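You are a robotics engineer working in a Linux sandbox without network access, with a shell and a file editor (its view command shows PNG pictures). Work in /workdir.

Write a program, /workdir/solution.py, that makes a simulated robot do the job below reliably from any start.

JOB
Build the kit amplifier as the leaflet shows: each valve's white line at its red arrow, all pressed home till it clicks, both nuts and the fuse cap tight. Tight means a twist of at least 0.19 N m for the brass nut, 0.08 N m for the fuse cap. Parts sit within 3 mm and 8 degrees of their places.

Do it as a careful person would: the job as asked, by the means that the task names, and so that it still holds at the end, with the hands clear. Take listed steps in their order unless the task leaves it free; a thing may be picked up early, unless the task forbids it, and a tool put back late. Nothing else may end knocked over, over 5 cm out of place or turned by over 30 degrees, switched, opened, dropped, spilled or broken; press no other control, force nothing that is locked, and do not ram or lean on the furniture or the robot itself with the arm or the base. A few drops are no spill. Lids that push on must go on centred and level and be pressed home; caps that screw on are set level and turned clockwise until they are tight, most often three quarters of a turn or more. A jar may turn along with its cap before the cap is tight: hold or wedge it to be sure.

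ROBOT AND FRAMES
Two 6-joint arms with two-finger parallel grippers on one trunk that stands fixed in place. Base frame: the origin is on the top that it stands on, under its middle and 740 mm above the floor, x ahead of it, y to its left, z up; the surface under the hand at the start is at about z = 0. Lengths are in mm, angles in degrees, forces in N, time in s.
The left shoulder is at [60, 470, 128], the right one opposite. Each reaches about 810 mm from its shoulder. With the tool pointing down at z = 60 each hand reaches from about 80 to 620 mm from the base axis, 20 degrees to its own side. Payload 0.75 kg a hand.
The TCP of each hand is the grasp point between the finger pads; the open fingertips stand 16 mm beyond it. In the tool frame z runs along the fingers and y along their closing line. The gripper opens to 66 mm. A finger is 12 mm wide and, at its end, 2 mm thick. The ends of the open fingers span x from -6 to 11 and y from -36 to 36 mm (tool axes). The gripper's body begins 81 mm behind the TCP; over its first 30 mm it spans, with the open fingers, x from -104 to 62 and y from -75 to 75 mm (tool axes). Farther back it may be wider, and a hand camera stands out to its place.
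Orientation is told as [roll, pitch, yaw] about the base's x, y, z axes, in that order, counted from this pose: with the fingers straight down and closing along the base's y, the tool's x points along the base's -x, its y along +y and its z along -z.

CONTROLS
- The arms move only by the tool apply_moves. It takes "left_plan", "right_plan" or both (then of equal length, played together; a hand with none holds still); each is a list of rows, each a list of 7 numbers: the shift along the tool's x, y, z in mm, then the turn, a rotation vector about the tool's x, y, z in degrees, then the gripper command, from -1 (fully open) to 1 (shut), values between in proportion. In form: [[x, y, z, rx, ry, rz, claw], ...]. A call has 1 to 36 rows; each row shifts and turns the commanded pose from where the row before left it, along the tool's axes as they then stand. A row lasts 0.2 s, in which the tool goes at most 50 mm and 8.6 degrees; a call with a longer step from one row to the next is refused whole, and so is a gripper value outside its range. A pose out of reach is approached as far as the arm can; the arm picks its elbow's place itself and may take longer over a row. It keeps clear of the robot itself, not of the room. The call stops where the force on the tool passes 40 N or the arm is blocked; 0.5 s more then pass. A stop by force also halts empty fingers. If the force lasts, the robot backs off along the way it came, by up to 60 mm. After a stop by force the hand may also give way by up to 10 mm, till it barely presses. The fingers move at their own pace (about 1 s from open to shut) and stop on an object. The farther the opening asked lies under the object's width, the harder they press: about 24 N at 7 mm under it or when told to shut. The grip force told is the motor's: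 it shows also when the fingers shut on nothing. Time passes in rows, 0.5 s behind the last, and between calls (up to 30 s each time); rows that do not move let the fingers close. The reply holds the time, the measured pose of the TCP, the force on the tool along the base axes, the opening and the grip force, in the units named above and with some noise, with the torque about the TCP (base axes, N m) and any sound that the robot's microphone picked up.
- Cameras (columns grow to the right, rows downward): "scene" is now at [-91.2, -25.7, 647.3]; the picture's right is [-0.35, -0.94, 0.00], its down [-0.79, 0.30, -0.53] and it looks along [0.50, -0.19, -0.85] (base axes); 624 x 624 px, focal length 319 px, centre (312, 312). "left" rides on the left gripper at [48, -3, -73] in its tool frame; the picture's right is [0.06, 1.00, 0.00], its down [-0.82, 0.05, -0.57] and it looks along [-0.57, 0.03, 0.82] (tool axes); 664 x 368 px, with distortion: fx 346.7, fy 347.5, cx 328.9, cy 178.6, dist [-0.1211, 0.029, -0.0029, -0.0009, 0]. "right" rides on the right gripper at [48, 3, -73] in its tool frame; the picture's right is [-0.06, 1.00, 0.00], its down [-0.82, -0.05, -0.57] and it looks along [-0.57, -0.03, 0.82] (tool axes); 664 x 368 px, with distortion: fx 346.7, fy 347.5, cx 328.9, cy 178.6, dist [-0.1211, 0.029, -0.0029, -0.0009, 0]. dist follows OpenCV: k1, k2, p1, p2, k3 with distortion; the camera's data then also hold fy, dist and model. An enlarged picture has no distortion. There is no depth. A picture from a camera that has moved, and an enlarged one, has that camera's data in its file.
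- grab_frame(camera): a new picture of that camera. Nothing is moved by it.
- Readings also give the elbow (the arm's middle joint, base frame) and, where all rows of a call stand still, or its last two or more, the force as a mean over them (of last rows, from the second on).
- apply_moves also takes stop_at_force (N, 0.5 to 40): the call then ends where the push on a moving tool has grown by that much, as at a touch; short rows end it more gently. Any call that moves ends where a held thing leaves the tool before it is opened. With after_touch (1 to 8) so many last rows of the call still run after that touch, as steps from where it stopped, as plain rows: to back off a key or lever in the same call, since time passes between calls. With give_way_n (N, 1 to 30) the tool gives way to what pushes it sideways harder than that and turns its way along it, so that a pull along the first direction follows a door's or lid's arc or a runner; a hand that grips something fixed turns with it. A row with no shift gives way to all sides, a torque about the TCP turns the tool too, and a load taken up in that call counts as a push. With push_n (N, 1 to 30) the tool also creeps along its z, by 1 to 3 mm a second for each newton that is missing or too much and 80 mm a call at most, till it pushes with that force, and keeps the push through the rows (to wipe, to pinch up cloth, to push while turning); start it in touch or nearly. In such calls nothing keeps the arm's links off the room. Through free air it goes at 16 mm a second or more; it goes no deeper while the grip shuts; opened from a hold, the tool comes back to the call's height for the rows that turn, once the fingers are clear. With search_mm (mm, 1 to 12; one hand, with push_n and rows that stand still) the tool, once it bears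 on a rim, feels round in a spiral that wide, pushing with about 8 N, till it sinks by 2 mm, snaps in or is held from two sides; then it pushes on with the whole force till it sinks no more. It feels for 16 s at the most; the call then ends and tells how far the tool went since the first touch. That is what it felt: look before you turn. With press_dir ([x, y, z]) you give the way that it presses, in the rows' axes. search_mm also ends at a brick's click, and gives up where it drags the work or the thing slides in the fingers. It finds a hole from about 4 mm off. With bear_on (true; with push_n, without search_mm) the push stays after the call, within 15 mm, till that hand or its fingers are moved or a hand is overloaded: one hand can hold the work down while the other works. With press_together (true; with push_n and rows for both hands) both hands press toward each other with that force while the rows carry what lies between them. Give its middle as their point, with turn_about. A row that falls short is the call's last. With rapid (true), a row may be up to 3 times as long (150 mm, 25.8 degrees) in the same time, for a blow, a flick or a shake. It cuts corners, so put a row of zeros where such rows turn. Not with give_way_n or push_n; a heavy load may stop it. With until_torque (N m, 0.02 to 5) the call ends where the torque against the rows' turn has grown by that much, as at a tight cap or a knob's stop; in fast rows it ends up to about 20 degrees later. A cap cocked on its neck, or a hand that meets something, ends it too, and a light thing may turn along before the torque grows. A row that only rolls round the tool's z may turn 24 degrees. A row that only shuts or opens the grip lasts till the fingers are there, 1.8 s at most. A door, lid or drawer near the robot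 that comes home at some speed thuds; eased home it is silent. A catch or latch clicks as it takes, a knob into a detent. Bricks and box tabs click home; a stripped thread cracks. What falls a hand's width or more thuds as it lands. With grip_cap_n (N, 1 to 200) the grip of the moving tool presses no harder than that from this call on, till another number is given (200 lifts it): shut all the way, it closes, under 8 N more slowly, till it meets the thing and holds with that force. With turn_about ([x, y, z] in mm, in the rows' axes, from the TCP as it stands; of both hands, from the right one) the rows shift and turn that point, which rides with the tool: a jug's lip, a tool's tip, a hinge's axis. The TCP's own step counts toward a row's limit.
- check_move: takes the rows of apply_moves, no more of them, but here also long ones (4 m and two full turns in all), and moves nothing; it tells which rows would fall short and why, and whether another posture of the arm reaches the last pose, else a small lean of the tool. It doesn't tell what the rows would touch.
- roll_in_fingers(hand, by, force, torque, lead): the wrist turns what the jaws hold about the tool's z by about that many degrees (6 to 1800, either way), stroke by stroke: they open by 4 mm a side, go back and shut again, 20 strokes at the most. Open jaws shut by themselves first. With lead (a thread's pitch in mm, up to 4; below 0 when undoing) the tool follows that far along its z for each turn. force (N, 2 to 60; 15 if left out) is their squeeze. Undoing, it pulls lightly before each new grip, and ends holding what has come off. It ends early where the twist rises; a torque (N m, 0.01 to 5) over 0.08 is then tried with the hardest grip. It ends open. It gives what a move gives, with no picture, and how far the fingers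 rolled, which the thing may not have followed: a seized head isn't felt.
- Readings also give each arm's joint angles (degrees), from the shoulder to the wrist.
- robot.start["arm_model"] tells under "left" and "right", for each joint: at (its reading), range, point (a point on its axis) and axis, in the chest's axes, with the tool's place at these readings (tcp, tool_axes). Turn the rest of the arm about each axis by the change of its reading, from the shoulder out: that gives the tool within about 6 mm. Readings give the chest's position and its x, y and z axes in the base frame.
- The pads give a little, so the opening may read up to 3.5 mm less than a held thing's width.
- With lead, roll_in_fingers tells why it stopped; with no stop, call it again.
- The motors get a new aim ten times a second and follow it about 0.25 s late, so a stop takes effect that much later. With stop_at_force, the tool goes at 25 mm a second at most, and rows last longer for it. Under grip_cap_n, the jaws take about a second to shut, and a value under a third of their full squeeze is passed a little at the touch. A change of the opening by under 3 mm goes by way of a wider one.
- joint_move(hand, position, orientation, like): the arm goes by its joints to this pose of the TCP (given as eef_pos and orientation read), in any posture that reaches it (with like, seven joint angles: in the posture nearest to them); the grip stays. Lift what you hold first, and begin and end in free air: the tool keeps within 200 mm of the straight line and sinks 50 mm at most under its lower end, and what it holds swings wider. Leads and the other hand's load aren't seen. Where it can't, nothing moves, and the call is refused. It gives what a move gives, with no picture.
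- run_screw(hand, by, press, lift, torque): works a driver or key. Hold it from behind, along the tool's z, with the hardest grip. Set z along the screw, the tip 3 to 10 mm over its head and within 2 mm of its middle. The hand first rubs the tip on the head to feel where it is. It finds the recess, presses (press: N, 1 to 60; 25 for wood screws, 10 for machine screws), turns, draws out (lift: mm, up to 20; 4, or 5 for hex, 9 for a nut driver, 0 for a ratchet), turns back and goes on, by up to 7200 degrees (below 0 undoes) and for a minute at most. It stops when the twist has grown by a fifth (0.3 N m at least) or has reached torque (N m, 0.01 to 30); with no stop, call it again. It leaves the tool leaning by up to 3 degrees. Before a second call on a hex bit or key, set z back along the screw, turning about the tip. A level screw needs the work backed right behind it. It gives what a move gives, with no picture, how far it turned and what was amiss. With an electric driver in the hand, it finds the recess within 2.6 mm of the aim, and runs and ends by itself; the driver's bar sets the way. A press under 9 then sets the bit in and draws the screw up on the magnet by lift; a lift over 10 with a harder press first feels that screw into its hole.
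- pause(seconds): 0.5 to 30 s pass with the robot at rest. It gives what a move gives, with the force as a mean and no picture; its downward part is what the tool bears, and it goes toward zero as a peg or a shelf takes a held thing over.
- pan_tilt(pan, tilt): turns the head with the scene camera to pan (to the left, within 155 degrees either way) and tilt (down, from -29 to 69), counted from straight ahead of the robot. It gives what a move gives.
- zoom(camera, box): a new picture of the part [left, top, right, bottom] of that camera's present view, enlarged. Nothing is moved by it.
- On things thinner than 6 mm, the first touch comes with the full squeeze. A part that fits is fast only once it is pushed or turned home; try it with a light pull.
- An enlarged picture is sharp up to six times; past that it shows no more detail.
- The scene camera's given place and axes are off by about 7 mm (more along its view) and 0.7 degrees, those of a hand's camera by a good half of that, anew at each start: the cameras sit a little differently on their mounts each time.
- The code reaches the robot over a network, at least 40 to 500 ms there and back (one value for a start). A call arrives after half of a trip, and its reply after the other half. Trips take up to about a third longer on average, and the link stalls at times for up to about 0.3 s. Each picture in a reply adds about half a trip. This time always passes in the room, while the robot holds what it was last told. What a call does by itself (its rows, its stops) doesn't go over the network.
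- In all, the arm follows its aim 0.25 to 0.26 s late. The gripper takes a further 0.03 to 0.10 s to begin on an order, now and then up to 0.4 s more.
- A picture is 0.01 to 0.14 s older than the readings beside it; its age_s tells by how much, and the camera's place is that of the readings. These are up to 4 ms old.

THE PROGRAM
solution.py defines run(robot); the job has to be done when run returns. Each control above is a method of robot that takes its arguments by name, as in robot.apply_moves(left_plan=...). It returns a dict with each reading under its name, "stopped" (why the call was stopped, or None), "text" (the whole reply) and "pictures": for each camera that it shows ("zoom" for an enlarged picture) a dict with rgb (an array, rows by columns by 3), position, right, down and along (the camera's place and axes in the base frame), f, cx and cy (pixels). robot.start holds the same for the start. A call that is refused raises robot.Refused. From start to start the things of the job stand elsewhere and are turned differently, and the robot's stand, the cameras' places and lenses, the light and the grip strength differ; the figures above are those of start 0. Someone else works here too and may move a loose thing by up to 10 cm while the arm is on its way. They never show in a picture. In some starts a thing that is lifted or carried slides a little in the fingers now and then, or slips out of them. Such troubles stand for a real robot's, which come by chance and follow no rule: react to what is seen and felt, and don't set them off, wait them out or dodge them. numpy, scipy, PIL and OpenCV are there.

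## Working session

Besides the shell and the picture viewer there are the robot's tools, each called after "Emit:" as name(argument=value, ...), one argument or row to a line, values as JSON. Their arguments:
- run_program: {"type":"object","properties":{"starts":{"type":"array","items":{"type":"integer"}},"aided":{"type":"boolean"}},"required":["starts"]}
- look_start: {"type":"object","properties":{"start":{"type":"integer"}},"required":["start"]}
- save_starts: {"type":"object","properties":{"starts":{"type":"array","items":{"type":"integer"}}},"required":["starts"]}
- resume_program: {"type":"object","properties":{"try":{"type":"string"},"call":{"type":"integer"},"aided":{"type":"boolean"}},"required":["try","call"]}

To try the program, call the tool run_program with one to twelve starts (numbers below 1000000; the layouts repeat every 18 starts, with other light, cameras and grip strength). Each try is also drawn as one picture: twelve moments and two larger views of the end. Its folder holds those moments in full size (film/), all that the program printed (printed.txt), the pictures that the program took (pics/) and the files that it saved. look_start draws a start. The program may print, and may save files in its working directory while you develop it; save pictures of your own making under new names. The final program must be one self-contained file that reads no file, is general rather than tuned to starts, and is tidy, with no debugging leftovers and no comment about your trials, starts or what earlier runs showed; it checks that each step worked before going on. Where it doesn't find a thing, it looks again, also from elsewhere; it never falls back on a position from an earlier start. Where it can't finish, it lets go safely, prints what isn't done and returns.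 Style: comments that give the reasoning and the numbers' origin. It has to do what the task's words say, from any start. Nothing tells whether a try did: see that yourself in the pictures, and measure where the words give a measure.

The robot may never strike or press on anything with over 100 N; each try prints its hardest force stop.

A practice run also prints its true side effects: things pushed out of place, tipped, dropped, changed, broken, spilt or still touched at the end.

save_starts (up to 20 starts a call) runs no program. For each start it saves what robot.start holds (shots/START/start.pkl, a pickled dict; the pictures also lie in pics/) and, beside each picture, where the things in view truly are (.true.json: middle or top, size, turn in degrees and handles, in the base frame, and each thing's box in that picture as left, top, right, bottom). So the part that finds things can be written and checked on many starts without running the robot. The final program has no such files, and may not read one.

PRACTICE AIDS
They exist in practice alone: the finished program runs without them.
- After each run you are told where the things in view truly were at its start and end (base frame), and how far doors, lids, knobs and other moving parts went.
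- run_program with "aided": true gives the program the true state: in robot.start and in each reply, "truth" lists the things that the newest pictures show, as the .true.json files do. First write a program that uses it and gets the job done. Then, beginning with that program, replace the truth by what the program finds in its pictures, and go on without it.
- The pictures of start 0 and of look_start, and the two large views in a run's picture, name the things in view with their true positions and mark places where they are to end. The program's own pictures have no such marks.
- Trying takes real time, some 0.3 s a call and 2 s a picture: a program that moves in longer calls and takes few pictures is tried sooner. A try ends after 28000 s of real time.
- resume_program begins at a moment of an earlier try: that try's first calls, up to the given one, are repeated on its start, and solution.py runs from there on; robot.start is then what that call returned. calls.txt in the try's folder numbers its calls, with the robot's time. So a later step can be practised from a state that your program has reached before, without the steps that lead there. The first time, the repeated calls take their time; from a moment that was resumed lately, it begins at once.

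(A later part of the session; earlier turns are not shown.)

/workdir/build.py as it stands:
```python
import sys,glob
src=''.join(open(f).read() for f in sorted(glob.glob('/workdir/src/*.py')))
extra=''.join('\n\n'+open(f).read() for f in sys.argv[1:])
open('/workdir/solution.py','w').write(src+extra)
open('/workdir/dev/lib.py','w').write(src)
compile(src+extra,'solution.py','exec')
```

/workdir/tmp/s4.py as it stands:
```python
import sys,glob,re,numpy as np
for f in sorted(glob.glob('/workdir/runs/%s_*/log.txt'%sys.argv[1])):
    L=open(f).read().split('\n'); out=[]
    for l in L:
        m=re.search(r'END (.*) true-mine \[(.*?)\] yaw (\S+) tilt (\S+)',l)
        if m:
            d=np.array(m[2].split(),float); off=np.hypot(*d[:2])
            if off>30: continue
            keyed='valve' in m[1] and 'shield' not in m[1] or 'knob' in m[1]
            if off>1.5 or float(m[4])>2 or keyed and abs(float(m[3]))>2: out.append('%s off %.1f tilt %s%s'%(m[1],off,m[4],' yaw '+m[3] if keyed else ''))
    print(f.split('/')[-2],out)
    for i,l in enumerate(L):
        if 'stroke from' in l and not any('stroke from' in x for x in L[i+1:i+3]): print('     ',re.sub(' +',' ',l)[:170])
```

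```bash
cd /workdir && cat src/60_bench.py
```

```text
# ---------------------------------------------------------------------------------------------
# The bench: what is known to be where, and how to find out
# ---------------------------------------------------------------------------------------------

# The table within reach of the arms: x from, x to, y from, y to.
TABLE = (-60, 640, -680, 500)
AZIMUTHS = np.arange(0, 360, 10)
SPINS = np.array([turn(2, azimuth) for azimuth in AZIMUTHS])


def pointing_down(at, yaw=0.0, pitch=0.0):
    return shift(*at) @ turn(2, yaw) @ turn(1, pitch) @ TOOL_DOWN


def robot_solids():
    """The flange of the head's pole, and each arm's plate, base and the box behind it."""
    solids = [Solid(np.eye(4), 35, 52)]
    for y in (-470, 470):
        solids += [Solid(shift(60, y), 12, 99), Solid(shift(60, y), 100, 72),
                   Solid(shift(-70, y), 65, half=(65, 60))]
    return solids


class Bench:
    """The robot and its map of the table."""

    def __init__(self, robot):
        self.robot, self.calibration = robot, Calibration()
        self.arms = [Arm(robot, name, self.calibration) for name in ("left", "right")]
        self.loose, self.mounted, self.lookalikes = [], [], []
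        self.racks, self.leaflets = [], []
        # For each kind of part that a hand has lost, where that happened.
        self.lost = {}
        # The kinds that a close look didn't find, each with the place that was looked at.
        self.missed = []
        # Till the wall on the right is seen, it is taken to stand close by the arm's base.
        self.wall = -600.0
        # After troubles, plans get chance costs of up to this much, so that they are not repeated.
        self.whim, self.chance = 0.0, np.random.default_rng(0)
        self.overview = self.mosaic = self.clutter = None

    @property
    def chassis(self):
        return self.calibration.chassis()

    def supports(self):
        return ([shape.solid(pose) for shape, pose in self.racks]
                + [LEAFLET.solid(pose) for pose in self.leaflets]
                + [Solid(self.chassis, PLATE + 1, half=(162, 97))] + robot_solids())

    def level(self, point):
        """The height of what a part there lies on: the chassis or the table."""
        return PLATE * (abs(put(inverse(self.chassis), point)[:2]) < (150, 95)).all()

    def parts(self, but=None):
        for part in self.mounted:
            part.pose = self.chassis @ part.seat
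        return [part for part in self.loose + self.mounted + self.lookalikes if part is not but]

    def solids(self, but=None):
        """All that hides things."""
        return (self.supports() + [Solid(self.chassis @ shift(*FUSE_HOLDER), 68, 6.5)]
                + [part.solid for part in self.parts(but)])

    def obstacles(self, but=None):
        """All that a hand must keep off. The robot itself gives its pole a wide berth."""
        fittings = ([(at, PLATE + height, radius) for at, radius, height, _, _ in SOCKETS]
                    + [(at, 108, 3) for at in STUDS] + [(at, 63.5, 3) for at in SHAFTS] + [(LAMP, 61, 4.6)])
        return (self.solids(but) + [Solid(self.chassis @ shift(*at), *size) for at, *size in fittings]
                + [Solid(np.eye(4), 700, 26), Solid(np.eye(4), 40, 60),
                   Solid(shift(300, self.wall - 50), 900, half=(700, 50))])

    # Looking

    def look(self, camera, points=None, margin=12):
        """A picture with the hands masked; enlarged about some points, if those are given."""
        if points is None:
            view = self.view(self.robot.grab_frame(camera=camera)["pictures"][camera], camera)
        else:
            whole = self.overview
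            if camera != "scene":
                whole = View(self.robot.start["pictures"][camera], camera)
                whole.joints = self.calibration.arms[camera].q
            whole.pose = self.calibration.camera(whole)
            pixels, scale = whole.project(points), whole.scale(points.mean(0))
            half = np.maximum(np.ptp(pixels, axis=0) / 2 + margin * scale, 32 * scale)
            half = whole.size * np.clip((half / whole.size).max(), 1 / 12, 1 / 2)
            middle = np.clip((pixels.min(0) + pixels.max(0)) / 2, half, whole.size - half)
            view = self.view(self.zoom(camera, *middle - half, *middle + half), camera)
        return view

    def glance(self, arm):
        """A hand's picture to seek parts in. The fingers' edges may lie 10 pixels off their mask."""
        view = self.look(arm.name)
        view.covered = cv2.dilate(view.covered, np.ones((25, 25)))
        return view

    def zoom(self, camera, *box):
        return self.robot.zoom(camera=camera, box=[*map(float, box)])["pictures"]["zoom"]

    def view(self, picture, camera):
        view = View(picture, camera)
        for arm in self.arms:
            if camera == arm.name:
                view.joints = arm.joints_at(view.stated @ inverse(arm.mount))
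            if camera in ("scene", arm.name):
                for piece in hand_pieces(arm.width)[:None if camera == "scene" else 4]:
                    view.cover(put(arm.pose, corners(piece)))
        view.pose = self.calibration.camera(view)
        return view

    def fit_chassis(self, view, wide=False, learn=True, hiding=()):
        """Fits the chassis to a view; if that holds, the calibration learns from it."""
        def outline(view, pose):
            rows = chassis_outline(put(inverse(pose), view.eye))
            return unhidden(np.column_stack([put(pose, rows[:, :3]), rows]), view.eye, hiding)[:, 3:]

        hiding = [*hiding, *(part.solid for part in self.parts() if part in self.mounted)]
        slopes, noise, expected = self.calibration.apparent(view)
        if not learn:
            expected = expected + np.diag([1.5, 1.5, 0.5, 0.1, 0.1, 0.3]) ** 2
        starts = [self.chassis]
        if wide:
            # Before calibration a hand's camera is off by up to 10 degrees and 30 mm. So poses are
            # drawn from what is expected, and each is swung about the camera to where it fits best.
            edges, drawn = EdgeMap(view, 2, 1.0), []
            rows = outline(view, self.chassis)[::2]
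            for x in [np.zeros(6), *self.chance.multivariate_normal(np.zeros(6), 1.5 * expected, 150)]:
                pose = self.chassis @ twist(x)
                for reach in (110, 4):
                    score, offset = edges.best(moved(pose, rows), reach)
                    swing = np.r_[0, 0, 0, np.degrees(offset[::-1] / view.focal * (-1, 1)), 0]
                    pose = view.pose @ twist(swing) @ inverse(view.pose) @ pose
                drawn.append((score, pose))
            starts += [pose for _, pose in sorted(drawn, key=lambda entry: -entry[0])[:7]]
        reaches = (8, 6, 5, 4, 3, 2, 2)[0 if wide else 1:]
        fit = max((Fit([view], outline, self.chassis, expected, reaches, start) for start in starts),
                  key=lambda fit: fit.hits)
        # True fits have 70 to 90 % of their samples on edges, false ones under 50 %.
        fit.sound = fit.support > 0.6 and fit.hits > 25
        if learn and fit.sound:
            self.calibration.learn(view, fit, slopes, noise)
        return fit

    def find_chassis(self):
        self.overview = self.look("scene")
        for rough in [self.chassis] * bool(self.racks) + chassis_candidates(self.overview):
            self.calibration.free_chassis(rough)
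            plate = put(rough, rectangle(-150, 150, -95, 95, PLATE, 30)[:, :3])
            if self.fit_chassis(self.look("scene", plate, 25), wide=True).sound:
                return
        raise Trouble("the chassis is not to be seen")

    def calibrate(self):
        """Each hand looks at the chassis from five sides, high above all that stands about; from
        more if some of those show it poorly."""
        for arm in self.arms:
            higher = lifted(arm.pose, max(230 - arm.pose[2, 3], 0))
            stops = [q for q in map(arm.solve, (higher, self.home(arm))) if q is not None]
            arm.sync()
            arm.follow(arm.sweep(*stops))
        self.robot.pan_tilt(pan=0, tilt=60)
        self.find_chassis()
        sides = [(0, 0, 220, 90), (60, 0, 190, 70), (0, -25, 190, 110), (-60, 0, 190, 70), (0, 15, 200, 70),
                 (30, -12, 240, 110), (-30, -12, 240, 110), (0, 0, 260, 120), (0, -12, 180, 80)]
        for arm in self.arms:
            middle, good = self.chassis[:3, 3], 0
            for tried, (aside, pitch, height, back) in enumerate(sides):
                yaw = heading(middle - arm.shoulder) + aside
                way = (middle - put(turn(2, yaw), back * EX) - arm.shoulder) * (1, 1, 0)
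                at = arm.shoulder * (1, 1, 0) + unit(way) * min(length(way), 470) + height * EZ
                q = arm.solve(pointing_down(at, yaw, pitch))
                if q is not None and (tried < 5 or good < 4):
                    arm.sync()
                    arm.follow(arm.sweep(q))
                    good += self.fit_chassis(self.look(arm.name), wide=good < 3).sound
            arm.follow(arm.sweep(arm.reach(self.home(arm))))
            if good < 3:
                raise Trouble(f"the {arm.name} hand's camera does not make out the chassis")

    def survey(self):
        """Maps the table from eight enlarged pictures of the scene camera, joined into one."""
        for arm in self.arms:
            self.park(arm)
        self.find_chassis()
        side = int(0.48 * self.overview.focal[0])
        tiles = [[self.zoom("scene", x, y, x + side, y + side) for x in 312 + side * np.arange(-2, 2)]
                 for y in (322 - side, 322)]
        joined = np.vstack([np.hstack([tile["rgb"] for tile in row]) for row in tiles])
        self.mosaic = self.view({**tiles[0][0], "rgb": joined}, "scene")
        self.overview.pose = self.mosaic.pose
        if not self.racks:
            self.map_furniture()
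        self.map_parts()

    def map_furniture(self):
        self.wall = min(self.wall, table_end(self.overview) + 4)
        for _ in range(2):
            pose = find_furniture([self.overview, self.mosaic], LEAFLET, range(-24, 25, 2),
                                  (380, 710, -500, 930), self.supports()[:-7])
            self.leaflets += [pose] * (pose is not None)
        for rack in RACKS:
            pose = find_furniture([self.mosaic], rack, range(-6, 7, 2), TABLE, self.supports()[:-7])
            self.racks += [(rack, pose)] * (pose is not None)

    def map_parts(self):
        """Forgets the parts that are no longer where they were, and finds all that are missing."""
        def gone(part):
            hiding = in_the_way(self.solids(part), view, part.kind, part.pose)
            shown = unhidden(put(part.pose, part.kind.points), view.eye, hiding)
            return (view.shows(view.project(shown)).sum() > 0.5 * len(part.kind.points)
                    and recognised(view, part.kind, part.pose, STANDING, hiding, 2).score < 0.35)

        view = self.mosaic
        for parts in (self.lookalikes, self.loose):
            for part in [*filter(gone, parts)]:
                parts.remove(part)
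                if parts is self.loose:
                    self.lost[part.kind] = part.centre
        wanted, plate = self.missing(), Solid(self.chassis, PLATE, half=(150, 95))
        found = self.adopt([view], wanted, TABLE)
        # What was lost may as well lie on the chassis: then the better sighting counts.
        found += self.adopt([view], {kind: 1 for kind in wanted if kind in self.lost},
                            np.c_[plate.low, plate.high][:2].ravel(), PLATE)
        for kind, count in wanted.items():
            for part in sorted((part for part in found if part.kind is kind), key=lambda part: part.score)[:-count]:
                self.loose.remove(part)
        # Edges that no known thing explains may be those of something low, like another kit's parts.
        plain = view.without(self.solids())
        plain.covered = cv2.dilate(plain.covered, np.ones((9, 9)))
        edges = np.clip((view.slopes - 3) / 6, 0, 1) * (plain.covered == 0)
        self.clutter = cv2.GaussianBlur(edges.astype(np.float32), (0, 0), 3 * view.scale(300 * EX))

    def missing(self):
        have = [part.kind for part in self.loose + self.mounted]
        return {kind: kind.count - have.count(kind) for kind in KINDS if have.count(kind) < kind.count}

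    def adopt(self, views, wanted, zone, level=0.0):
        found = find_parts(views, wanted, zone, self.supports(), self.racks, self.parts(), level)
        found = [part for part in found if self.level(part.centre) >= level]
        self.loose += found
        self.wall = min([self.wall] + [part.centre[1] - 75 for part in found])
        return found

    def cluttered(self, points):
        """How much unexplained detail the scene camera saw at some points, from 0 to 1."""
        return self.mosaic.sample(self.mosaic.project(points), self.clutter)[..., 0]

    def in_sight(self, view, points):
        """Which points a view shows."""
        shown = view.shows(view.project(points))
        for solid in self.solids():
            shown &= ~solid.hides(points, view.eye)
        return shown

    def search(self, kind):
        """Looks for a part with the hands' cameras: first where the scene camera can't see, and
        near where it was lost. Failing that, what was turned down before gets another look."""
        x, y = np.meshgrid(np.arange(*TABLE[:2], 20), np.arange(*TABLE[2:], 20))
        spots = np.stack([x.ravel(), y.ravel(), 0.0 * x.ravel() + 14], 1)
        if kind in self.lost:
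            spots[Solid(self.chassis, PLATE, half=(150, 95)).gap(spots) < 0, 2] += PLATE
        far = np.min([length(spots - arm.shoulder) for arm in self.arms], 0)
        free = np.min([solid.gap(spots) for solid in self.supports()], 0) > 12
        costs = (3 * length(spots - self.lost[kind]) if kind in self.lost else far)
        order = np.argsort(costs + 600 * self.in_sight(self.mosaic, spots))
        spots = spots[order][(free & (far < 660))[order]]
        while len(spots):
            level = spots[:, 2] == spots[0, 2]
            near = level & (length(spots - spots[0]) < 70)
            middle = spots[near].mean(0)
            view = self.look_from_above(middle)
            if view is not None:
                zone = np.repeat(middle[:2], 2) + (-130, 130, -130, 130)
                if self.adopt([view], {kind: 1}, zone, middle[2] - 14):
                    return
                near = level & (length(spots - middle) < 110) & self.in_sight(view, spots)
            near[0] = True
            spots = spots[~near]
        doubted = [part for part in self.lookalikes if part.kind is kind]
        if not doubted:
            raise Trouble(f"no {kind.name} is to be found")
        self.lookalikes.remove(doubted[0])
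        self.loose.append(doubted[0])

    def look_from_above(self, point):
        """A hand's picture of a point from 230 mm away; None if no hand has a clear view."""
        arm = min(self.arms, key=lambda arm: length(arm.shoulder - point))
        # The camera looks between the fingers at this point of the tool frame.
        aim = put(arm.mount, 230 * unit(np.array([0, -0.2, 1])))
        tilts = np.array([turn(1, tilt) for tilt in (0, 20, -20, 40)])
        tools = (shift(*point) @ SPINS[::3, None, None] @ tilts[:, None] @ SPINS[::3] @ TOOL_DOWN
                 @ shift(*-aim)).reshape(-1, 4, 4)
        eyes = (tools @ arm.mount)[:, :3, 3]
        costs = self.strain(arm, tools) + 8 * (1 - unit(eyes - point)[:, 2])
        hand = np.vstack([BODY_POINTS, finger_points(OPENING)])
        for k in np.argsort(costs)[:min(np.isfinite(costs).sum(), 100)]:
            if (len(unhidden(point[None], eyes[k], self.supports()))
                    and clearances(self.obstacles(), tools[k:k + 1], hand) > 15):
                self.take_turn(arm)
                arm.set_opening(OPENING)
                with contextlib.suppress(Trouble):
                    self.travel(arm, tools[k])
                    return self.glance(arm)
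        return None

    # Moving about

    def strain(self, arm, tools):
        """What a posture costs: nothing with all joints well within their ranges, infinity beyond.

        The elbow has the widest margin, since the joints jitter when the arm is nearly straight.
        """
        q = joints(arm.shoulder, tools) - self.calibration.offsets(arm.name, np.zeros(6))
        low, high = q - JOINT_LOW, JOINT_HIGH - q
        cramped = np.maximum(1 - np.minimum(low / (20, 20, 45, 30, 20, 20), high / 15), 0)
        cost = cramped ** 2 @ (4, 4, 7, 4, 4, 2) + (q[..., 3] / 60) ** 2
        possible = (np.minimum(low, high) > 3).all(-1) & (arm.elbow_y(q) > self.wall + 6)
        return np.where(possible, cost, np.inf)

    @staticmethod
    def home(arm):
        """Where a hand waits: out of the other's way and of the scene camera's view of the table."""
        return pointing_down((300, arm.shoulder[1], 280))

    def park(self, arm):
        if length(arm.pose[:3, 3] - self.home(arm)[:3, 3]) > 60:
            self.travel(arm, self.home(arm))

    def take_turn(self, arm):
        for other in self.arms:
            if other is not arm:
                self.park(other)

    def travel(self, arm, goal):
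        """Takes a hand, and what it holds, through free air to a pose."""
        width = arm.width if arm.load else max(arm.width, (1 - arm.claw) * OPENING / 2)
        points = [BODY_POINTS, finger_points(width)]
        if arm.load:
            points.append(put(arm.hold, arm.load.kind.points))
        arm.sync()
        stops = route(arm, goal, self.obstacles(arm.load), np.vstack(points), self.wall)
        arm.follow(arm.sweep(*stops))
```

```bash
cd /workdir && python3 build.py && python3 -c "
import solution" && python3 -m pyflakes solution.py 2>/dev/null | head; cp solution.py tmp/clean_c17a.py; python3 build.py dev/hooks.py; df -h /workdir | tail -1; free -m | head -2
```

```text
/dev/vda        252G  5.1G   77G   7% /
               total        used        free      shared  buff/cache   available
Mem:            3984         395        3172          13         660        3589
```

Emit:
run_program(
  starts=[1028,1029,1031,1034,1039,1040,1042,1043],
  aided=true,
)

```text
start 1028: the program ran to its end; ended at 2170 s after 1131 calls; force stops 0; side effects: none; picture: runs/035_start1028/film.png
truly, at the start (base frame, mm): amplifier chassis middle [310.0, -20.0, 54.0], turned -90.0 degrees; output transformer middle [376.0, 279.0, 22.0], turned -59.0 degrees; output transformer middle [113.0, 209.0, 22.0], turned 153.0 degrees; fuse middle [310.0, -371.0, 20.0], turned -90.0 degrees; brass nut middle [65.0, 111.0, 7.0], turned 123.0 degrees; brass nut middle [262.0, 214.0, 7.0], turned 99.0 degrees; plug-in capacitor middle [144.0, -83.0, 29.0], turned 171.0 degrees; plug-in capacitor middle [242.0, 329.0, 29.0], turned -170.0 degrees; rectifier valve middle [322.0, -277.0, 33.0], turned 65.0 degrees; small valve middle [310.0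, -239.0, 37.0], turned -110.0 degrees; small valve middle [249.0, -389.0, 11.0], turned 71.0 degrees; valve shield middle [128.0, -188.0, 24.0], turned 150.0 degrees; valve shield middle [491.0, -212.0, 24.0], turned 40.0 degrees; power valve middle [517.0, -281.0, 48.0], turned -46.0 degrees; power valve middle [536.0, -388.0, 48.0], turned 64.0 degrees; fuse cap middle [138.0, -238.0, 15.0], turned -160.0 degrees
truly, at the end (base frame, mm): amplifier chassis middle [310.0, -20.0, 54.0], turned -90.0 degrees; output transformer middle [368.0, 93.0, 72.0], turned -152.0 degrees; output transformer middle [368.0, -132.0, 72.0], turned 45.0 degrees; brass nut middle [368.0, -133.0, 100.0], turned 126.0 degrees; brass nut middle [368.0, 93.0, 100.0], turned 132.0 degrees; plug-in capacitor middle [372.0, -73.0, 80.0], turned -50.0 degrees; plug-in capacitor middle [372.0, 32.0, 81.0], turned 150.0 degrees; rectifier valve middle [366.0, -20.0, 102.0], turned -90.0 degrees; small valve middle [302.0, -55.0, 80.0], turned -90.0 degrees; small valve middle [302.0, 15.0, 80.0], turned -91.0 degrees; valve shield middle [302.0, 15.0, 74.0], turned -80.0 degrees; valve shield middle [302.0, -55.0, 74.0], turned 119.0 degrees; power valve middle [298.0, -120.0, 99.0], turned -89.0 degrees; power valve middle [298.0, 80.0, 99.0], turned -90.0 degrees; fuse cap middle [242.0, -135.0, 75.0], turned -127.0 degrees; pointer knob middle [244.0, 10.0, 63.0], turned -90.0 degrees
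transformer: stopped in row 11 (right hand): the held thing left the tool; the commanded pose is now the measured one
rectifier valve: the fingers do not hold the rectifier valve
pointer knob: the pointer knob is not where it was seen
real 2820 cpu 76 sim 2170 calls 1131 began 15:08 rss 458

start 1029: the program ran to its end; ended at 2027 s after 1176 calls; force stops 0; side effects: none; picture: runs/035_start1029/film.png
truly, at the start (base frame, mm): amplifier chassis middle [310.0, -20.0, 54.0], turned -90.0 degrees; output transformer middle [509.0, 338.0, 22.0], turned -163.0 degrees; output transformer middle [63.0, 165.0, 22.0], turned -34.0 degrees; brass nut middle [113.0, 34.0, 7.0], turned -71.0 degrees; brass nut middle [173.0, 163.0, 7.0], turned -39.0 degrees; plug-in capacitor middle [159.0, 212.0, 29.0], turned 13.0 degrees; plug-in capacitor middle [102.0, 255.0, 29.0], turned 73.0 degrees; rectifier valve middle [447.0, -355.0, 51.0], turned 40.0 degrees; small valve middle [356.0, -199.0, 10.0], turned 78.0 degrees; small valve middle [310.0, -305.0, 37.0], turned -60.0 degrees; valve shield middle [237.0, -240.0, 24.0], turned -137.0 degrees; valve shield middle [395.0, -465.0, 24.0], turned -176.0 degrees; power valve middle [560.0, -259.0, 48.0], turned -20.0 degrees; power valve middle [475.0, -469.0, 48.0], turned 108.0 degrees; fuse cap middle [151.0, -246.0, 15.0], turned -22.0 degrees; pointer knob middle [385.0, 196.0, 10.0], turned -158.0 degrees
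truly, at the end (base frame, mm): amplifier chassis middle [310.0, -20.0, 54.0], turned -90.0 degrees; output transformer middle [369.0, 93.0, 72.0], turned 49.0 degrees; output transformer middle [369.0, -133.0, 72.0], turned -105.0 degrees; brass nut middle [368.0, -133.0, 100.0], turned 10.0 degrees; brass nut middle [368.0, 93.0, 100.0], turned -144.0 degrees; plug-in capacitor middle [372.0, 33.0, 80.0], turned -18.0 degrees; plug-in capacitor middle [372.0, -73.0, 80.0], turned 82.0 degrees; rectifier valve middle [366.0, -20.0, 102.0], turned -90.0 degrees; small valve middle [302.0, 15.0, 80.0], turned -89.0 degrees; small valve middle [302.0, -55.0, 80.0], turned -91.0 degrees; valve shield middle [302.0, -55.0, 74.0], turned 171.0 degrees; valve shield middle [302.0, 15.0, 74.0], turned 69.0 degrees; power valve middle [298.0, 80.0, 99.0], turned -90.0 degrees; power valve middle [298.0, -120.0, 99.0], turned -91.0 degrees; fuse cap middle [242.0, -135.0, 75.0], turned -112.0 degrees; pointer knob middle [244.0, -50.0, 63.0], turned -90.0 degrees
transformer: stopped in row 7 (left hand): the held thing left the tool; the commanded pose is now the measured one
transformer: the transformer is not where it was seen
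real 2563 cpu 57 sim 2026 calls 1176 began 15:08 rss 425

start 1031: the program ran to its end; ended at 2066 s after 1341 calls; force stops 0; side effects: none; picture: runs/035_start1031/film.png
truly, at the start (base frame, mm): amplifier chassis middle [267.0, -23.0, 54.0], turned -16.0 degrees; output transformer middle [376.0, 413.0, 22.0], turned 87.0 degrees; output transformer middle [498.0, 314.0, 22.0], turned -55.0 degrees; brass nut middle [105.0, 147.0, 7.0], turned 110.0 degrees; brass nut middle [25.0, 256.0, 7.0], turned -73.0 degrees; plug-in capacitor middle [370.0, 202.0, 29.0], turned 106.0 degrees; plug-in capacitor middle [504.0, 180.0, 29.0], turned 114.0 degrees; rectifier valve middle [434.0, -320.0, 51.0], turned -172.0 degrees; small valve middle [283.0, -183.0, 10.0], turned 99.0 degrees; small valve middle [358.0, -329.0, 19.0], turned 50.0 degrees; valve shield middle [207.0, -496.0, 24.0], turned -101.0 degrees; valve shield middle [48.0, -275.0, 24.0], turned -87.0 degrees; power valve middle [344.0, -177.0, 15.0], turned -121.0 degrees; power valve middle [490.0, -450.0, 48.0], turned -53.0 degrees; fuse cap middle [194.0, -290.0, 15.0], turned -13.0 degrees; pointer knob middle [364.0, 283.0, 10.0], turned -137.0 degrees
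truly, at the end (base frame, mm): amplifier chassis middle [267.0, -23.0, 54.0], turned -16.0 degrees; output transformer middle [174.0, 62.0, 72.0], turned 91.0 degrees; output transformer middle [391.0, 2.0, 72.0], turned -82.0 degrees; brass nut middle [391.0, 2.0, 100.0], turned 9.0 degrees; brass nut middle [173.0, 63.0, 100.0], turned -12.0 degrees; plug-in capacitor middle [232.0, 51.0, 80.0], turned -177.0 degrees; plug-in capacitor middle [334.0, 22.0, 80.0], turned 47.0 degrees; rectifier valve middle [282.0, 31.0, 102.0], turned -16.0 degrees; small valve middle [298.0, -40.0, 80.0], turned -14.0 degrees; small valve middle [231.0, -22.0, 80.0], turned -17.0 degrees; valve shield middle [298.0, -40.0, 74.0], turned 93.0 degrees; valve shield middle [231.0, -22.0, 74.0], turned -33.0 degrees; power valve middle [360.0, -62.0, 99.0], turned -17.0 degrees; power valve middle [167.0, -8.0, 99.0], turned -15.0 degrees; fuse cap middle [359.0, -120.0, 75.0], turned 154.0 degrees; pointer knob middle [278.0, -95.0, 63.0], turned -16.0 degrees
small valve: the small valve is not where it was seen
real 2777 cpu 74 sim 2066 calls 1341 began 15:08 rss 442

start 1034: the program ran to its end; ended at 2121 s after 1222 calls; force stops 0; side effects: none; picture: runs/035_start1034/film.png
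truly, at the start (base frame, mm): amplifier chassis middle [333.0, -22.0, 54.0], turned -92.0 degrees; output transformer middle [103.0, 87.0, 22.0], turned 35.0 degrees; output transformer middle [387.0, 202.0, 22.0], turned 96.0 degrees; brass nut middle [181.0, 75.0, 7.0], turned 20.0 degrees; brass nut middle [68.0, 212.0, 7.0], turned 92.0 degrees; plug-in capacitor middle [408.0, 330.0, 29.0], turned -147.0 degrees; plug-in capacitor middle [162.0, 338.0, 14.0], turned -155.0 degrees; rectifier valve middle [497.0, -326.0, 51.0], turned 0.0 degrees; small valve middle [310.0, -239.0, 37.0], turned -110.0 degrees; small valve middle [364.0, -314.0, 29.0], turned -146.0 degrees; valve shield middle [139.0, -28.0, 24.0], turned 173.0 degrees; valve shield middle [266.0, -435.0, 24.0], turned -157.0 degrees; power valve middle [395.0, -239.0, 53.0], turned -65.0 degrees; power valve middle [432.0, -408.0, 48.0], turned 96.0 degrees; fuse cap middle [156.0, -364.0, 15.0], turned -104.0 degrees; pointer knob middle [551.0, 224.0, 10.0], turned -18.0 degrees
truly, at the end (base frame, mm): amplifier chassis middle [333.0, -22.0, 54.0], turned -92.0 degrees; output transformer middle [388.0, -136.0, 72.0], turned 16.0 degrees; output transformer middle [394.0, 90.0, 72.0], turned -44.0 degrees; brass nut middle [388.0, -137.0, 100.0], turned -118.0 degrees; brass nut middle [394.0, 89.0, 100.0], turned 96.0 degrees; plug-in capacitor middle [397.0, 29.0, 80.0], turned 161.0 degrees; plug-in capacitor middle [394.0, -77.0, 80.0], turned 23.0 degrees; rectifier valve middle [389.0, -24.0, 102.0], turned -91.0 degrees; small valve middle [324.0, -57.0, 80.0], turned -92.0 degrees; small valve middle [326.0, 13.0, 80.0], turned -89.0 degrees; valve shield middle [326.0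, 13.0, 74.0], turned -180.0 degrees; valve shield middle [324.0, -57.0, 74.0], turned 42.0 degrees; power valve middle [319.0, -122.0, 99.0], turned -91.0 degrees; power valve middle [324.0, 78.0, 99.0], turned -91.0 degrees; fuse cap middle [262.0, -135.0, 75.0], turned -135.0 degrees; pointer knob middle [266.0, -51.0, 63.0], turned -92.0 degrees
transformer: the transformer is not where it was seen
real 2684 cpu 53 sim 2120 calls 1222 began 15:08 rss 418

start 1039: the program ran to its end; ended at 1906 s after 1079 calls; force stops 0; side effects: none; picture: runs/035_start1039/film.png
truly, at the start (base frame, mm): amplifier chassis middle [297.0, -33.0, 54.0], turned -87.0 degrees; output transformer middle [445.0, 49.0, 22.0], turned -88.0 degrees; output transformer middle [263.0, 360.0, 22.0], turned 131.0 degrees; fuse middle [310.0, -371.0, 20.0], turned -90.0 degrees; brass nut middle [217.0, 182.0, 7.0], turned 82.0 degrees; brass nut middle [21.0, 191.0, 7.0], turned 67.0 degrees; plug-in capacitor middle [99.0, 13.0, 29.0], turned 29.0 degrees; plug-in capacitor middle [392.0, 246.0, 29.0], turned 142.0 degrees; rectifier valve middle [475.0, -280.0, 51.0], turned 38.0 degrees; small valve middle [310.0, -239.0, 37.0], turned -110.0 degrees; small valve middle [235.0, -317.0, 29.0], turned 117.0 degrees; valve shield middle [84.0, -205.0, 24.0], turned 20.0 degrees; valve shield middle [148.0, -119.0, 24.0], turned -60.0 degrees; power valve middle [457.0, -192.0, 48.0], turned -70.0 degrees; power valve middle [536.0, -384.0, 48.0], turned 126.0 degrees; fuse cap middle [256.0, -397.0, 15.0], turned -94.0 degrees
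truly, at the end (base frame, mm): amplifier chassis middle [297.0, -33.0, 54.0], turned -87.0 degrees; output transformer middle [361.0, -142.0, 72.0], turned -62.0 degrees; output transformer middle [350.0, 82.0, 72.0], turned 64.0 degrees; brass nut middle [361.0, -143.0, 100.0], turned 152.0 degrees; brass nut middle [350.0, 83.0, 100.0], turned -84.0 degrees; plug-in capacitor middle [362.0, -83.0, 80.0], turned 21.0 degrees; plug-in capacitor middle [356.0, 23.0, 80.0], turned 24.0 degrees; rectifier valve middle [353.0, -30.0, 102.0], turned -87.0 degrees; small valve middle [291.0, -68.0, 80.0], turned -87.0 degrees; small valve middle [287.0, 2.0, 80.0], turned -85.0 degrees; valve shield middle [287.0, 2.0, 74.0], turned 163.0 degrees; valve shield middle [291.0, -68.0, 74.0], turned -147.0 degrees; power valve middle [280.0, 66.0, 99.0], turned -88.0 degrees; power valve middle [290.0, -133.0, 99.0], turned -86.0 degrees; fuse cap middle [235.0, -151.0, 75.0], turned -127.0 degrees; pointer knob middle [230.0, -6.0, 63.0], turned -87.0 degrees
capacitor: the capacitor stands askew
real 2441 cpu 46 sim 1905 calls 1079 began 15:08 rss 417

start 1040: the program ran to its end; ended at 1981 s after 1116 calls; force stops 0; side effects: none; picture: runs/035_start1040/film.png
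truly, at the start (base frame, mm): amplifier chassis middle [310.0, -70.0, 54.0], turned -90.0 degrees; output transformer middle [123.0, -109.0, 22.0], turned 43.0 degrees; output transformer middle [414.0, 222.0, 22.0], turned -45.0 degrees; brass nut middle [109.0, -19.0, 7.0], turned 168.0 degrees; brass nut middle [186.0, 162.0, 7.0], turned -63.0 degrees; plug-in capacitor middle [120.0, 116.0, 29.0], turned -69.0 degrees; plug-in capacitor middle [92.0, 175.0, 29.0], turned -84.0 degrees; rectifier valve middle [546.0, -289.0, 51.0], turned 102.0 degrees; small valve middle [310.0, -289.0, 37.0], turned -110.0 degrees; small valve middle [310.0, -355.0, 37.0], turned -60.0 degrees; valve shield middle [230.0, -522.0, 24.0], turned -7.0 degrees; valve shield middle [168.0, -329.0, 24.0], turned -151.0 degrees; power valve middle [359.0, -272.0, 48.0], turned -117.0 degrees; power valve middle [466.0, -480.0, 48.0], turned 115.0 degrees; fuse cap middle [173.0, -413.0, 15.0], turned 48.0 degrees; pointer knob middle [212.0, 231.0, 10.0], turned -84.0 degrees
truly, at the end (base frame, mm): amplifier chassis middle [310.0, -70.0, 54.0], turned -90.0 degrees; output transformer middle [369.0, -183.0, 72.0], turned 128.0 degrees; output transformer middle [368.0, 42.0, 72.0], turned -100.0 degrees; brass nut middle [368.0, -183.0, 100.0], turned -118.0 degrees; brass nut middle [368.0, 43.0, 100.0], turned 90.0 degrees; plug-in capacitor middle [372.0, -123.0, 80.0], turned -19.0 degrees; plug-in capacitor middle [372.0, -17.0, 80.0], turned -51.0 degrees; rectifier valve middle [366.0, -70.0, 102.0], turned -90.0 degrees; small valve middle [302.0, -105.0, 80.0], turned -90.0 degrees; small valve middle [302.0, -35.0, 80.0], turned -90.0 degrees; valve shield middle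 [302.0, -35.0, 74.0], turned -83.0 degrees; valve shield middle [302.0, -105.0, 74.0], turned -20.0 degrees; power valve middle [298.0, -170.0, 99.0], turned -89.0 degrees; power valve middle [298.0, 30.0, 99.0], turned -90.0 degrees; fuse cap middle [242.0, -185.0, 75.0], turned 58.0 degrees; pointer knob middle [244.0, -100.0, 63.0], turned -90.0 degrees
fuse cap: the fuse cap is not where it was seen
real 2622 cpu 39 sim 1980 calls 1116 began 15:08 rss 434

start 1042: the program ran to its end; ended at 1817 s after 1164 calls; force stops 0; side effects: none; picture: runs/035_start1042/film.png
truly, at the start (base frame, mm): amplifier chassis middle [259.0, -37.0, 54.0], turned -2.0 degrees; output transformer middle [290.0, 350.0, 22.0], turned -149.0 degrees; output transformer middle [97.0, 230.0, 22.0], turned 165.0 degrees; brass nut middle [244.0, 114.0, 7.0], turned -109.0 degrees; brass nut middle [202.0, 181.0, 7.0], turned -60.0 degrees; plug-in capacitor middle [435.0, 165.0, 29.0], turned -17.0 degrees; plug-in capacitor middle [363.0, 416.0, 29.0], turned -169.0 degrees; rectifier valve middle [395.0, -305.0, 57.0], turned -75.0 degrees; small valve middle [194.0, -223.0, 29.0], turned -49.0 degrees; small valve middle [286.0, -180.0, 29.0], turned 83.0 degrees; valve shield middle [88.0, -288.0, 24.0], turned -125.0 degrees; valve shield middle [206.0, -496.0, 24.0], turned 7.0 degrees; power valve middle [352.0, -181.0, 48.0], turned -24.0 degrees; power valve middle [475.0, -354.0, 48.0], turned -24.0 degrees; fuse cap middle [273.0, -453.0, 15.0], turned 178.0 degrees; pointer knob middle [346.0, 132.0, 10.0], turned -85.0 degrees
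truly, at the end (base frame, mm): amplifier chassis middle [259.0, -37.0, 54.0], turned -2.0 degrees; output transformer middle [374.0, 17.0, 72.0], turned 65.0 degrees; output transformer middle [149.0, 24.0, 72.0], turned 104.0 degrees; brass nut middle [149.0, 25.0, 100.0], turned 156.0 degrees; brass nut middle [374.0, 17.0, 100.0], turned -162.0 degrees; plug-in capacitor middle [209.0, 26.0, 80.0], turned -119.0 degrees; plug-in capacitor middle [315.0, 23.0, 80.0], turned 20.0 degrees; rectifier valve middle [261.0, 19.0, 102.0], turned -2.0 degrees; small valve middle [294.0, -46.0, 80.0], turned -1.0 degrees; small valve middle [224.0, -44.0, 80.0], turned -4.0 degrees; valve shield middle [294.0, -46.0, 74.0], turned 174.0 degrees; valve shield middle [224.0, -44.0, 74.0], turned 10.0 degrees; power valve middle [159.0, -46.0, 99.0], turned -2.0 degrees; power valve middle [359.0, -53.0, 99.0], turned -2.0 degrees; fuse cap middle [372.0, -109.0, 75.0], turned -125.0 degrees; pointer knob middle [287.0, -104.0, 63.0], turned -2.0 degrees
real 2449 cpu 40 sim 1816 calls 1164 began 15:08 rss 306

start 1043: the program ran to its end; ended at 2027 s after 1308 calls; force stops 0; side effects: none; picture: runs/035_start1043/film.png
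truly, at the start (base frame, mm): amplifier chassis middle [296.0, -81.0, 54.0], turned 5.0 degrees; output transformer middle [257.0, 123.0, 22.0], turned 92.0 degrees; output transformer middle [419.0, 107.0, 22.0], turned 138.0 degrees; fuse middle [310.0, -371.0, 20.0], turned -90.0 degrees; brass nut middle [113.0, 83.0, 7.0], turned 107.0 degrees; brass nut middle [190.0, 72.0, 7.0], turned -51.0 degrees; plug-in capacitor middle [245.0, 290.0, 29.0], turned -62.0 degrees; plug-in capacitor middle [330.0, 78.0, 29.0], turned -63.0 degrees; rectifier valve middle [434.0, -306.0, 51.0], turned 174.0 degrees; small valve middle [310.0, -239.0, 37.0], turned -110.0 degrees; small valve middle [310.0, -305.0, 37.0], turned -60.0 degrees; valve shield middle [167.0, -271.0, 24.0], turned -62.0 degrees; valve shield middle [259.0, -277.0, 24.0], turned 79.0 degrees; power valve middle [493.0, -344.0, 48.0], turned 7.0 degrees; power valve middle [355.0, -394.0, 48.0], turned 102.0 degrees; fuse cap middle [259.0, -410.0, 15.0], turned -80.0 degrees
truly, at the end (base frame, mm): amplifier chassis middle [296.0, -81.0, 54.0], turned 5.0 degrees; output transformer middle [178.0, -34.0, 72.0], turned 58.0 degrees; output transformer middle [403.0, -12.0, 72.0], turned 127.0 degrees; brass nut middle [178.0, -33.0, 100.0], turned 42.0 degrees; brass nut middle [403.0, -12.0, 100.0], turned -69.0 degrees; plug-in capacitor middle [238.0, -24.0, 80.0], turned -108.0 degrees; plug-in capacitor middle [344.0, -15.0, 81.0], turned -67.0 degrees; rectifier valve middle [291.0, -25.0, 102.0], turned 6.0 degrees; small valve middle [332.0, -85.0, 80.0], turned 6.0 degrees; small valve middle [262.0, -92.0, 80.0], turned 5.0 degrees; valve shield middle [332.0, -85.0, 74.0],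 turned 163.0 degrees; valve shield middle [262.0, -92.0, 74.0], turned 151.0 degrees; power valve middle [397.0, -83.0, 99.0], turned 5.0 degrees; power valve middle [198.0, -102.0, 99.0], turned 5.0 degrees; fuse cap middle [417.0, -137.0, 75.0], turned 145.0 degrees; pointer knob middle [332.0, -143.0, 63.0], turned 5.0 degrees
real 2709 cpu 37 sim 2027 calls 1308 began 15:08 rss 308
```

```bash
cd /workdir && python3 build.py && cat tmp/k6.py | head -30; python3 tmp/s4.py 035 | cut -c1-220
```

```text
import sys,glob,collections; sys.path[:0]=['/workdir/dev','/workdir/tmp']
from pv import *
np.set_printoptions(precision=2,suppress=True,linewidth=200)
S=collections.defaultdict(list)
for run in sorted(glob.glob('/workdir/runs/02[5-9]*/pics.pkl')+glob.glob('/workdir/runs/03*/pics.pkl')):
    name=run.split('/')[-2]; P=load(name)
    for p in P:
        if p['tag'] in('confirm','check_hold') and 'score' in p: S[p['tag'],KINDS[p['kind']].name].append((round(float(p['score']),2),name[:3]+name[9:],p['n']))
    p=P[-1]
    if p['tag']=='run':
        v=pview(p); parts=[Part(KINDS[k],pose) for k,pose,m in p['parts'] if m]
        for q in parts:
            if q.kind in(JEWEL,KNOB):
                s=sighting([v],q.kind,q.pose,(1,1,.5,.01,.01,.01),[o.solid for o in parts if o is not q])
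                S['end',q.kind.name].append((round(float(s.score),2),name[:3]+name[9:],p['n']))
for k,v in sorted(S.items()):
    v.sort(); print(k,len(v),'median',v[len(v)//2][0],v[:5])
035_start1028 ['capacitor off 1.0 tilt 3']
       541.0 #282 stroke from 2167 gone 22 aim 0.33 w 22.8->22.8 g 32.6 drift [-0.1 -0.1 -0.1] 28 33 41
       850.7 #462 stroke from 2167 gone 30 aim 0.33 w 23.0->23.0 g 32.8 drift [-0.1 -0.3 -0.1] 14 21 35 43
      1979.0 #1036 stroke from 577 gone 157 aim 0.23 w 20.9->20.8 g 33.2 drift [-0.4 0.5 -1. ] 2 10 11 5 5 8 5 9 6 3 12 9 7 8 16 8 14 16 10 23 30
035_start1029 []
       568.8 #337 stroke from 2167 gone 22 aim 0.31 w 23.1->23.3 g 33.3 drift [ 0.3 -0.6 -0.2] 25 37 45
       873.8 #520 stroke from 2167 gone 30 aim 0.34 w 23.1->23.3 g 32.7 drift [-0.1 -0.1 -0.1] 22 28 37 49
      1861.1 #1086 stroke from 712 gone 22 aim 0.21 w 20.8->20.7 g 33.2 drift [ 0.5 1.1 -0.2] 13 21 24
035_start1031 ['transformer off 1.9 tilt 0', 'brass nut off 1.7 tilt 0']
       369.2 #257 stroke from 2077 gone 97 aim 0.34 w 23.5->23.1 g 32.9 drift [-0. 0.4 -0.2] 10 16 10 11 12 16 15 14 16 22 16 38 49
       813.2 #559 stroke from 2100 gone 82 aim 0.34 w 23.0->23.7 g 32.8 drift [-1.1 0.1 -0.4] 13 10 8 6 6 14 16 28 34 51 49
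      1840.1 #1213 stroke from 675 gone 60 aim 0.28 w 20.3->20.4 g 33.2 drift [ 1.3 -2.7 -0.3] 16 22 17 19 25 22 42 45
035_start1034 ['small valve off 0.4 tilt 0 yaw 3', 'power valve off 1.6 tilt 0 yaw 1']
       542.4 #309 stroke from 2205 gone 22 aim 0.31 w 24.8->23.4 g 20.7 drift [-0.5 -0.9 -0.2] -1 17 44
       822.0 #485 stroke from 2167 gone 7 aim 0.30 w 23.5->23.8 g 21.0 drift [ 1. -0.5 -0.2] 34
      1941.2 #1122 stroke from 577 gone 142 aim 0.24 w 20.6->20.5 g 20.9 drift [-0.3 0. -0.9] 1 5 8 8 3 3 7 5 5 3 5 9 6 3 14 22 25 22 42
035_start1039 []
       485.6 #273 stroke from 2167 gone 7 aim 0.32 w 23.0->23.0 g 33.3 drift [ 0.1 -0.1 -0.1] 49
       798.2 #462 stroke from 2167 gone 7 aim 0.35 w 23.2->23.2 g 33.1 drift [ 0.4 -0.3 -0. ] 45
      1733.3 #988 stroke from 577 gone 135 aim 0.25 w 20.1->20.1 g 33.6 drift [-0.4 0.8 -0.7] 4 4 3 4 10 4 8 7 9 2 11 12 5 9 16 20 31 32
035_start1040 []
       457.1 #271 stroke from 2077 gone 97 aim 0.35 w 23.0->23.4 g 32.8 drift [-2. -0.1 -0.3] 9 11 14 12 8 10 8 16 16 26 35 45 55
       832.4 #470 stroke from 2047 gone 142 aim 0.30 w 23.3->23.0 g 32.0 drift [-0.3 0.7 -0.6] 2 6 6 4 7 14 7 9 8 20 5 12 6 9 11 20 19 32 47
      1817.9 #1029 stroke from 577 gone 165 aim 0.25 w 20.4->20.7 g 33.2 drift [-0.3 1.2 -0.9] 2 4 1 6 4 6 4 12 6 9 12 14 11 9 16 18 13 19 16 22 37 43
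035_start1042 []
       369.9 #253 stroke from 2167 gone 60 aim 0.33 w 23.0->23.2 g 33.0 drift [-0.6 -0.1 -0.1] 10 13 11 22 24 33 44 56
       779.9 #510 stroke from 2190 gone 75 aim 0.33 w 22.8->22.9 g 32.5 drift [ 0.1 -0.3 0. ] 9 4 9 7 14 16 24 32 43 53
      1643.5 #1074 stroke from 577 gone 157 aim 0.24 w 19.9->20.8 g 32.5 drift [-0.4 -0.4 -0.3] 4 5 10 5 11 7 13 7 5 4 10 2 4 7 2 9 18 19 17 39 38
035_start1043 ['capacitor off 0.7 tilt 3', 'fuse cap off 1.8 tilt 0']
       385.9 #264 stroke from 2167 gone 15 aim 0.34 w 23.1->23.0 g 33.0 drift [ 0.2 -0.1 -0.1] 37 46
       871.4 #582 stroke from 2100 gone 67 aim 0.33 w 23.1->23.4 g 32.8 drift [ 0.3 0.2 -0.1] 8 13 12 11 4 14 25 47 49
      1836.9 #1197 stroke from 555 gone 172 aim 0.23 w 20.6->20.5 g 33.1 drift [-0.6 0. -0.6] 11 9 13 14 17 12 14 8 6 7 9 10 9 4 5 5 6 9 11 17 17 40 29
```

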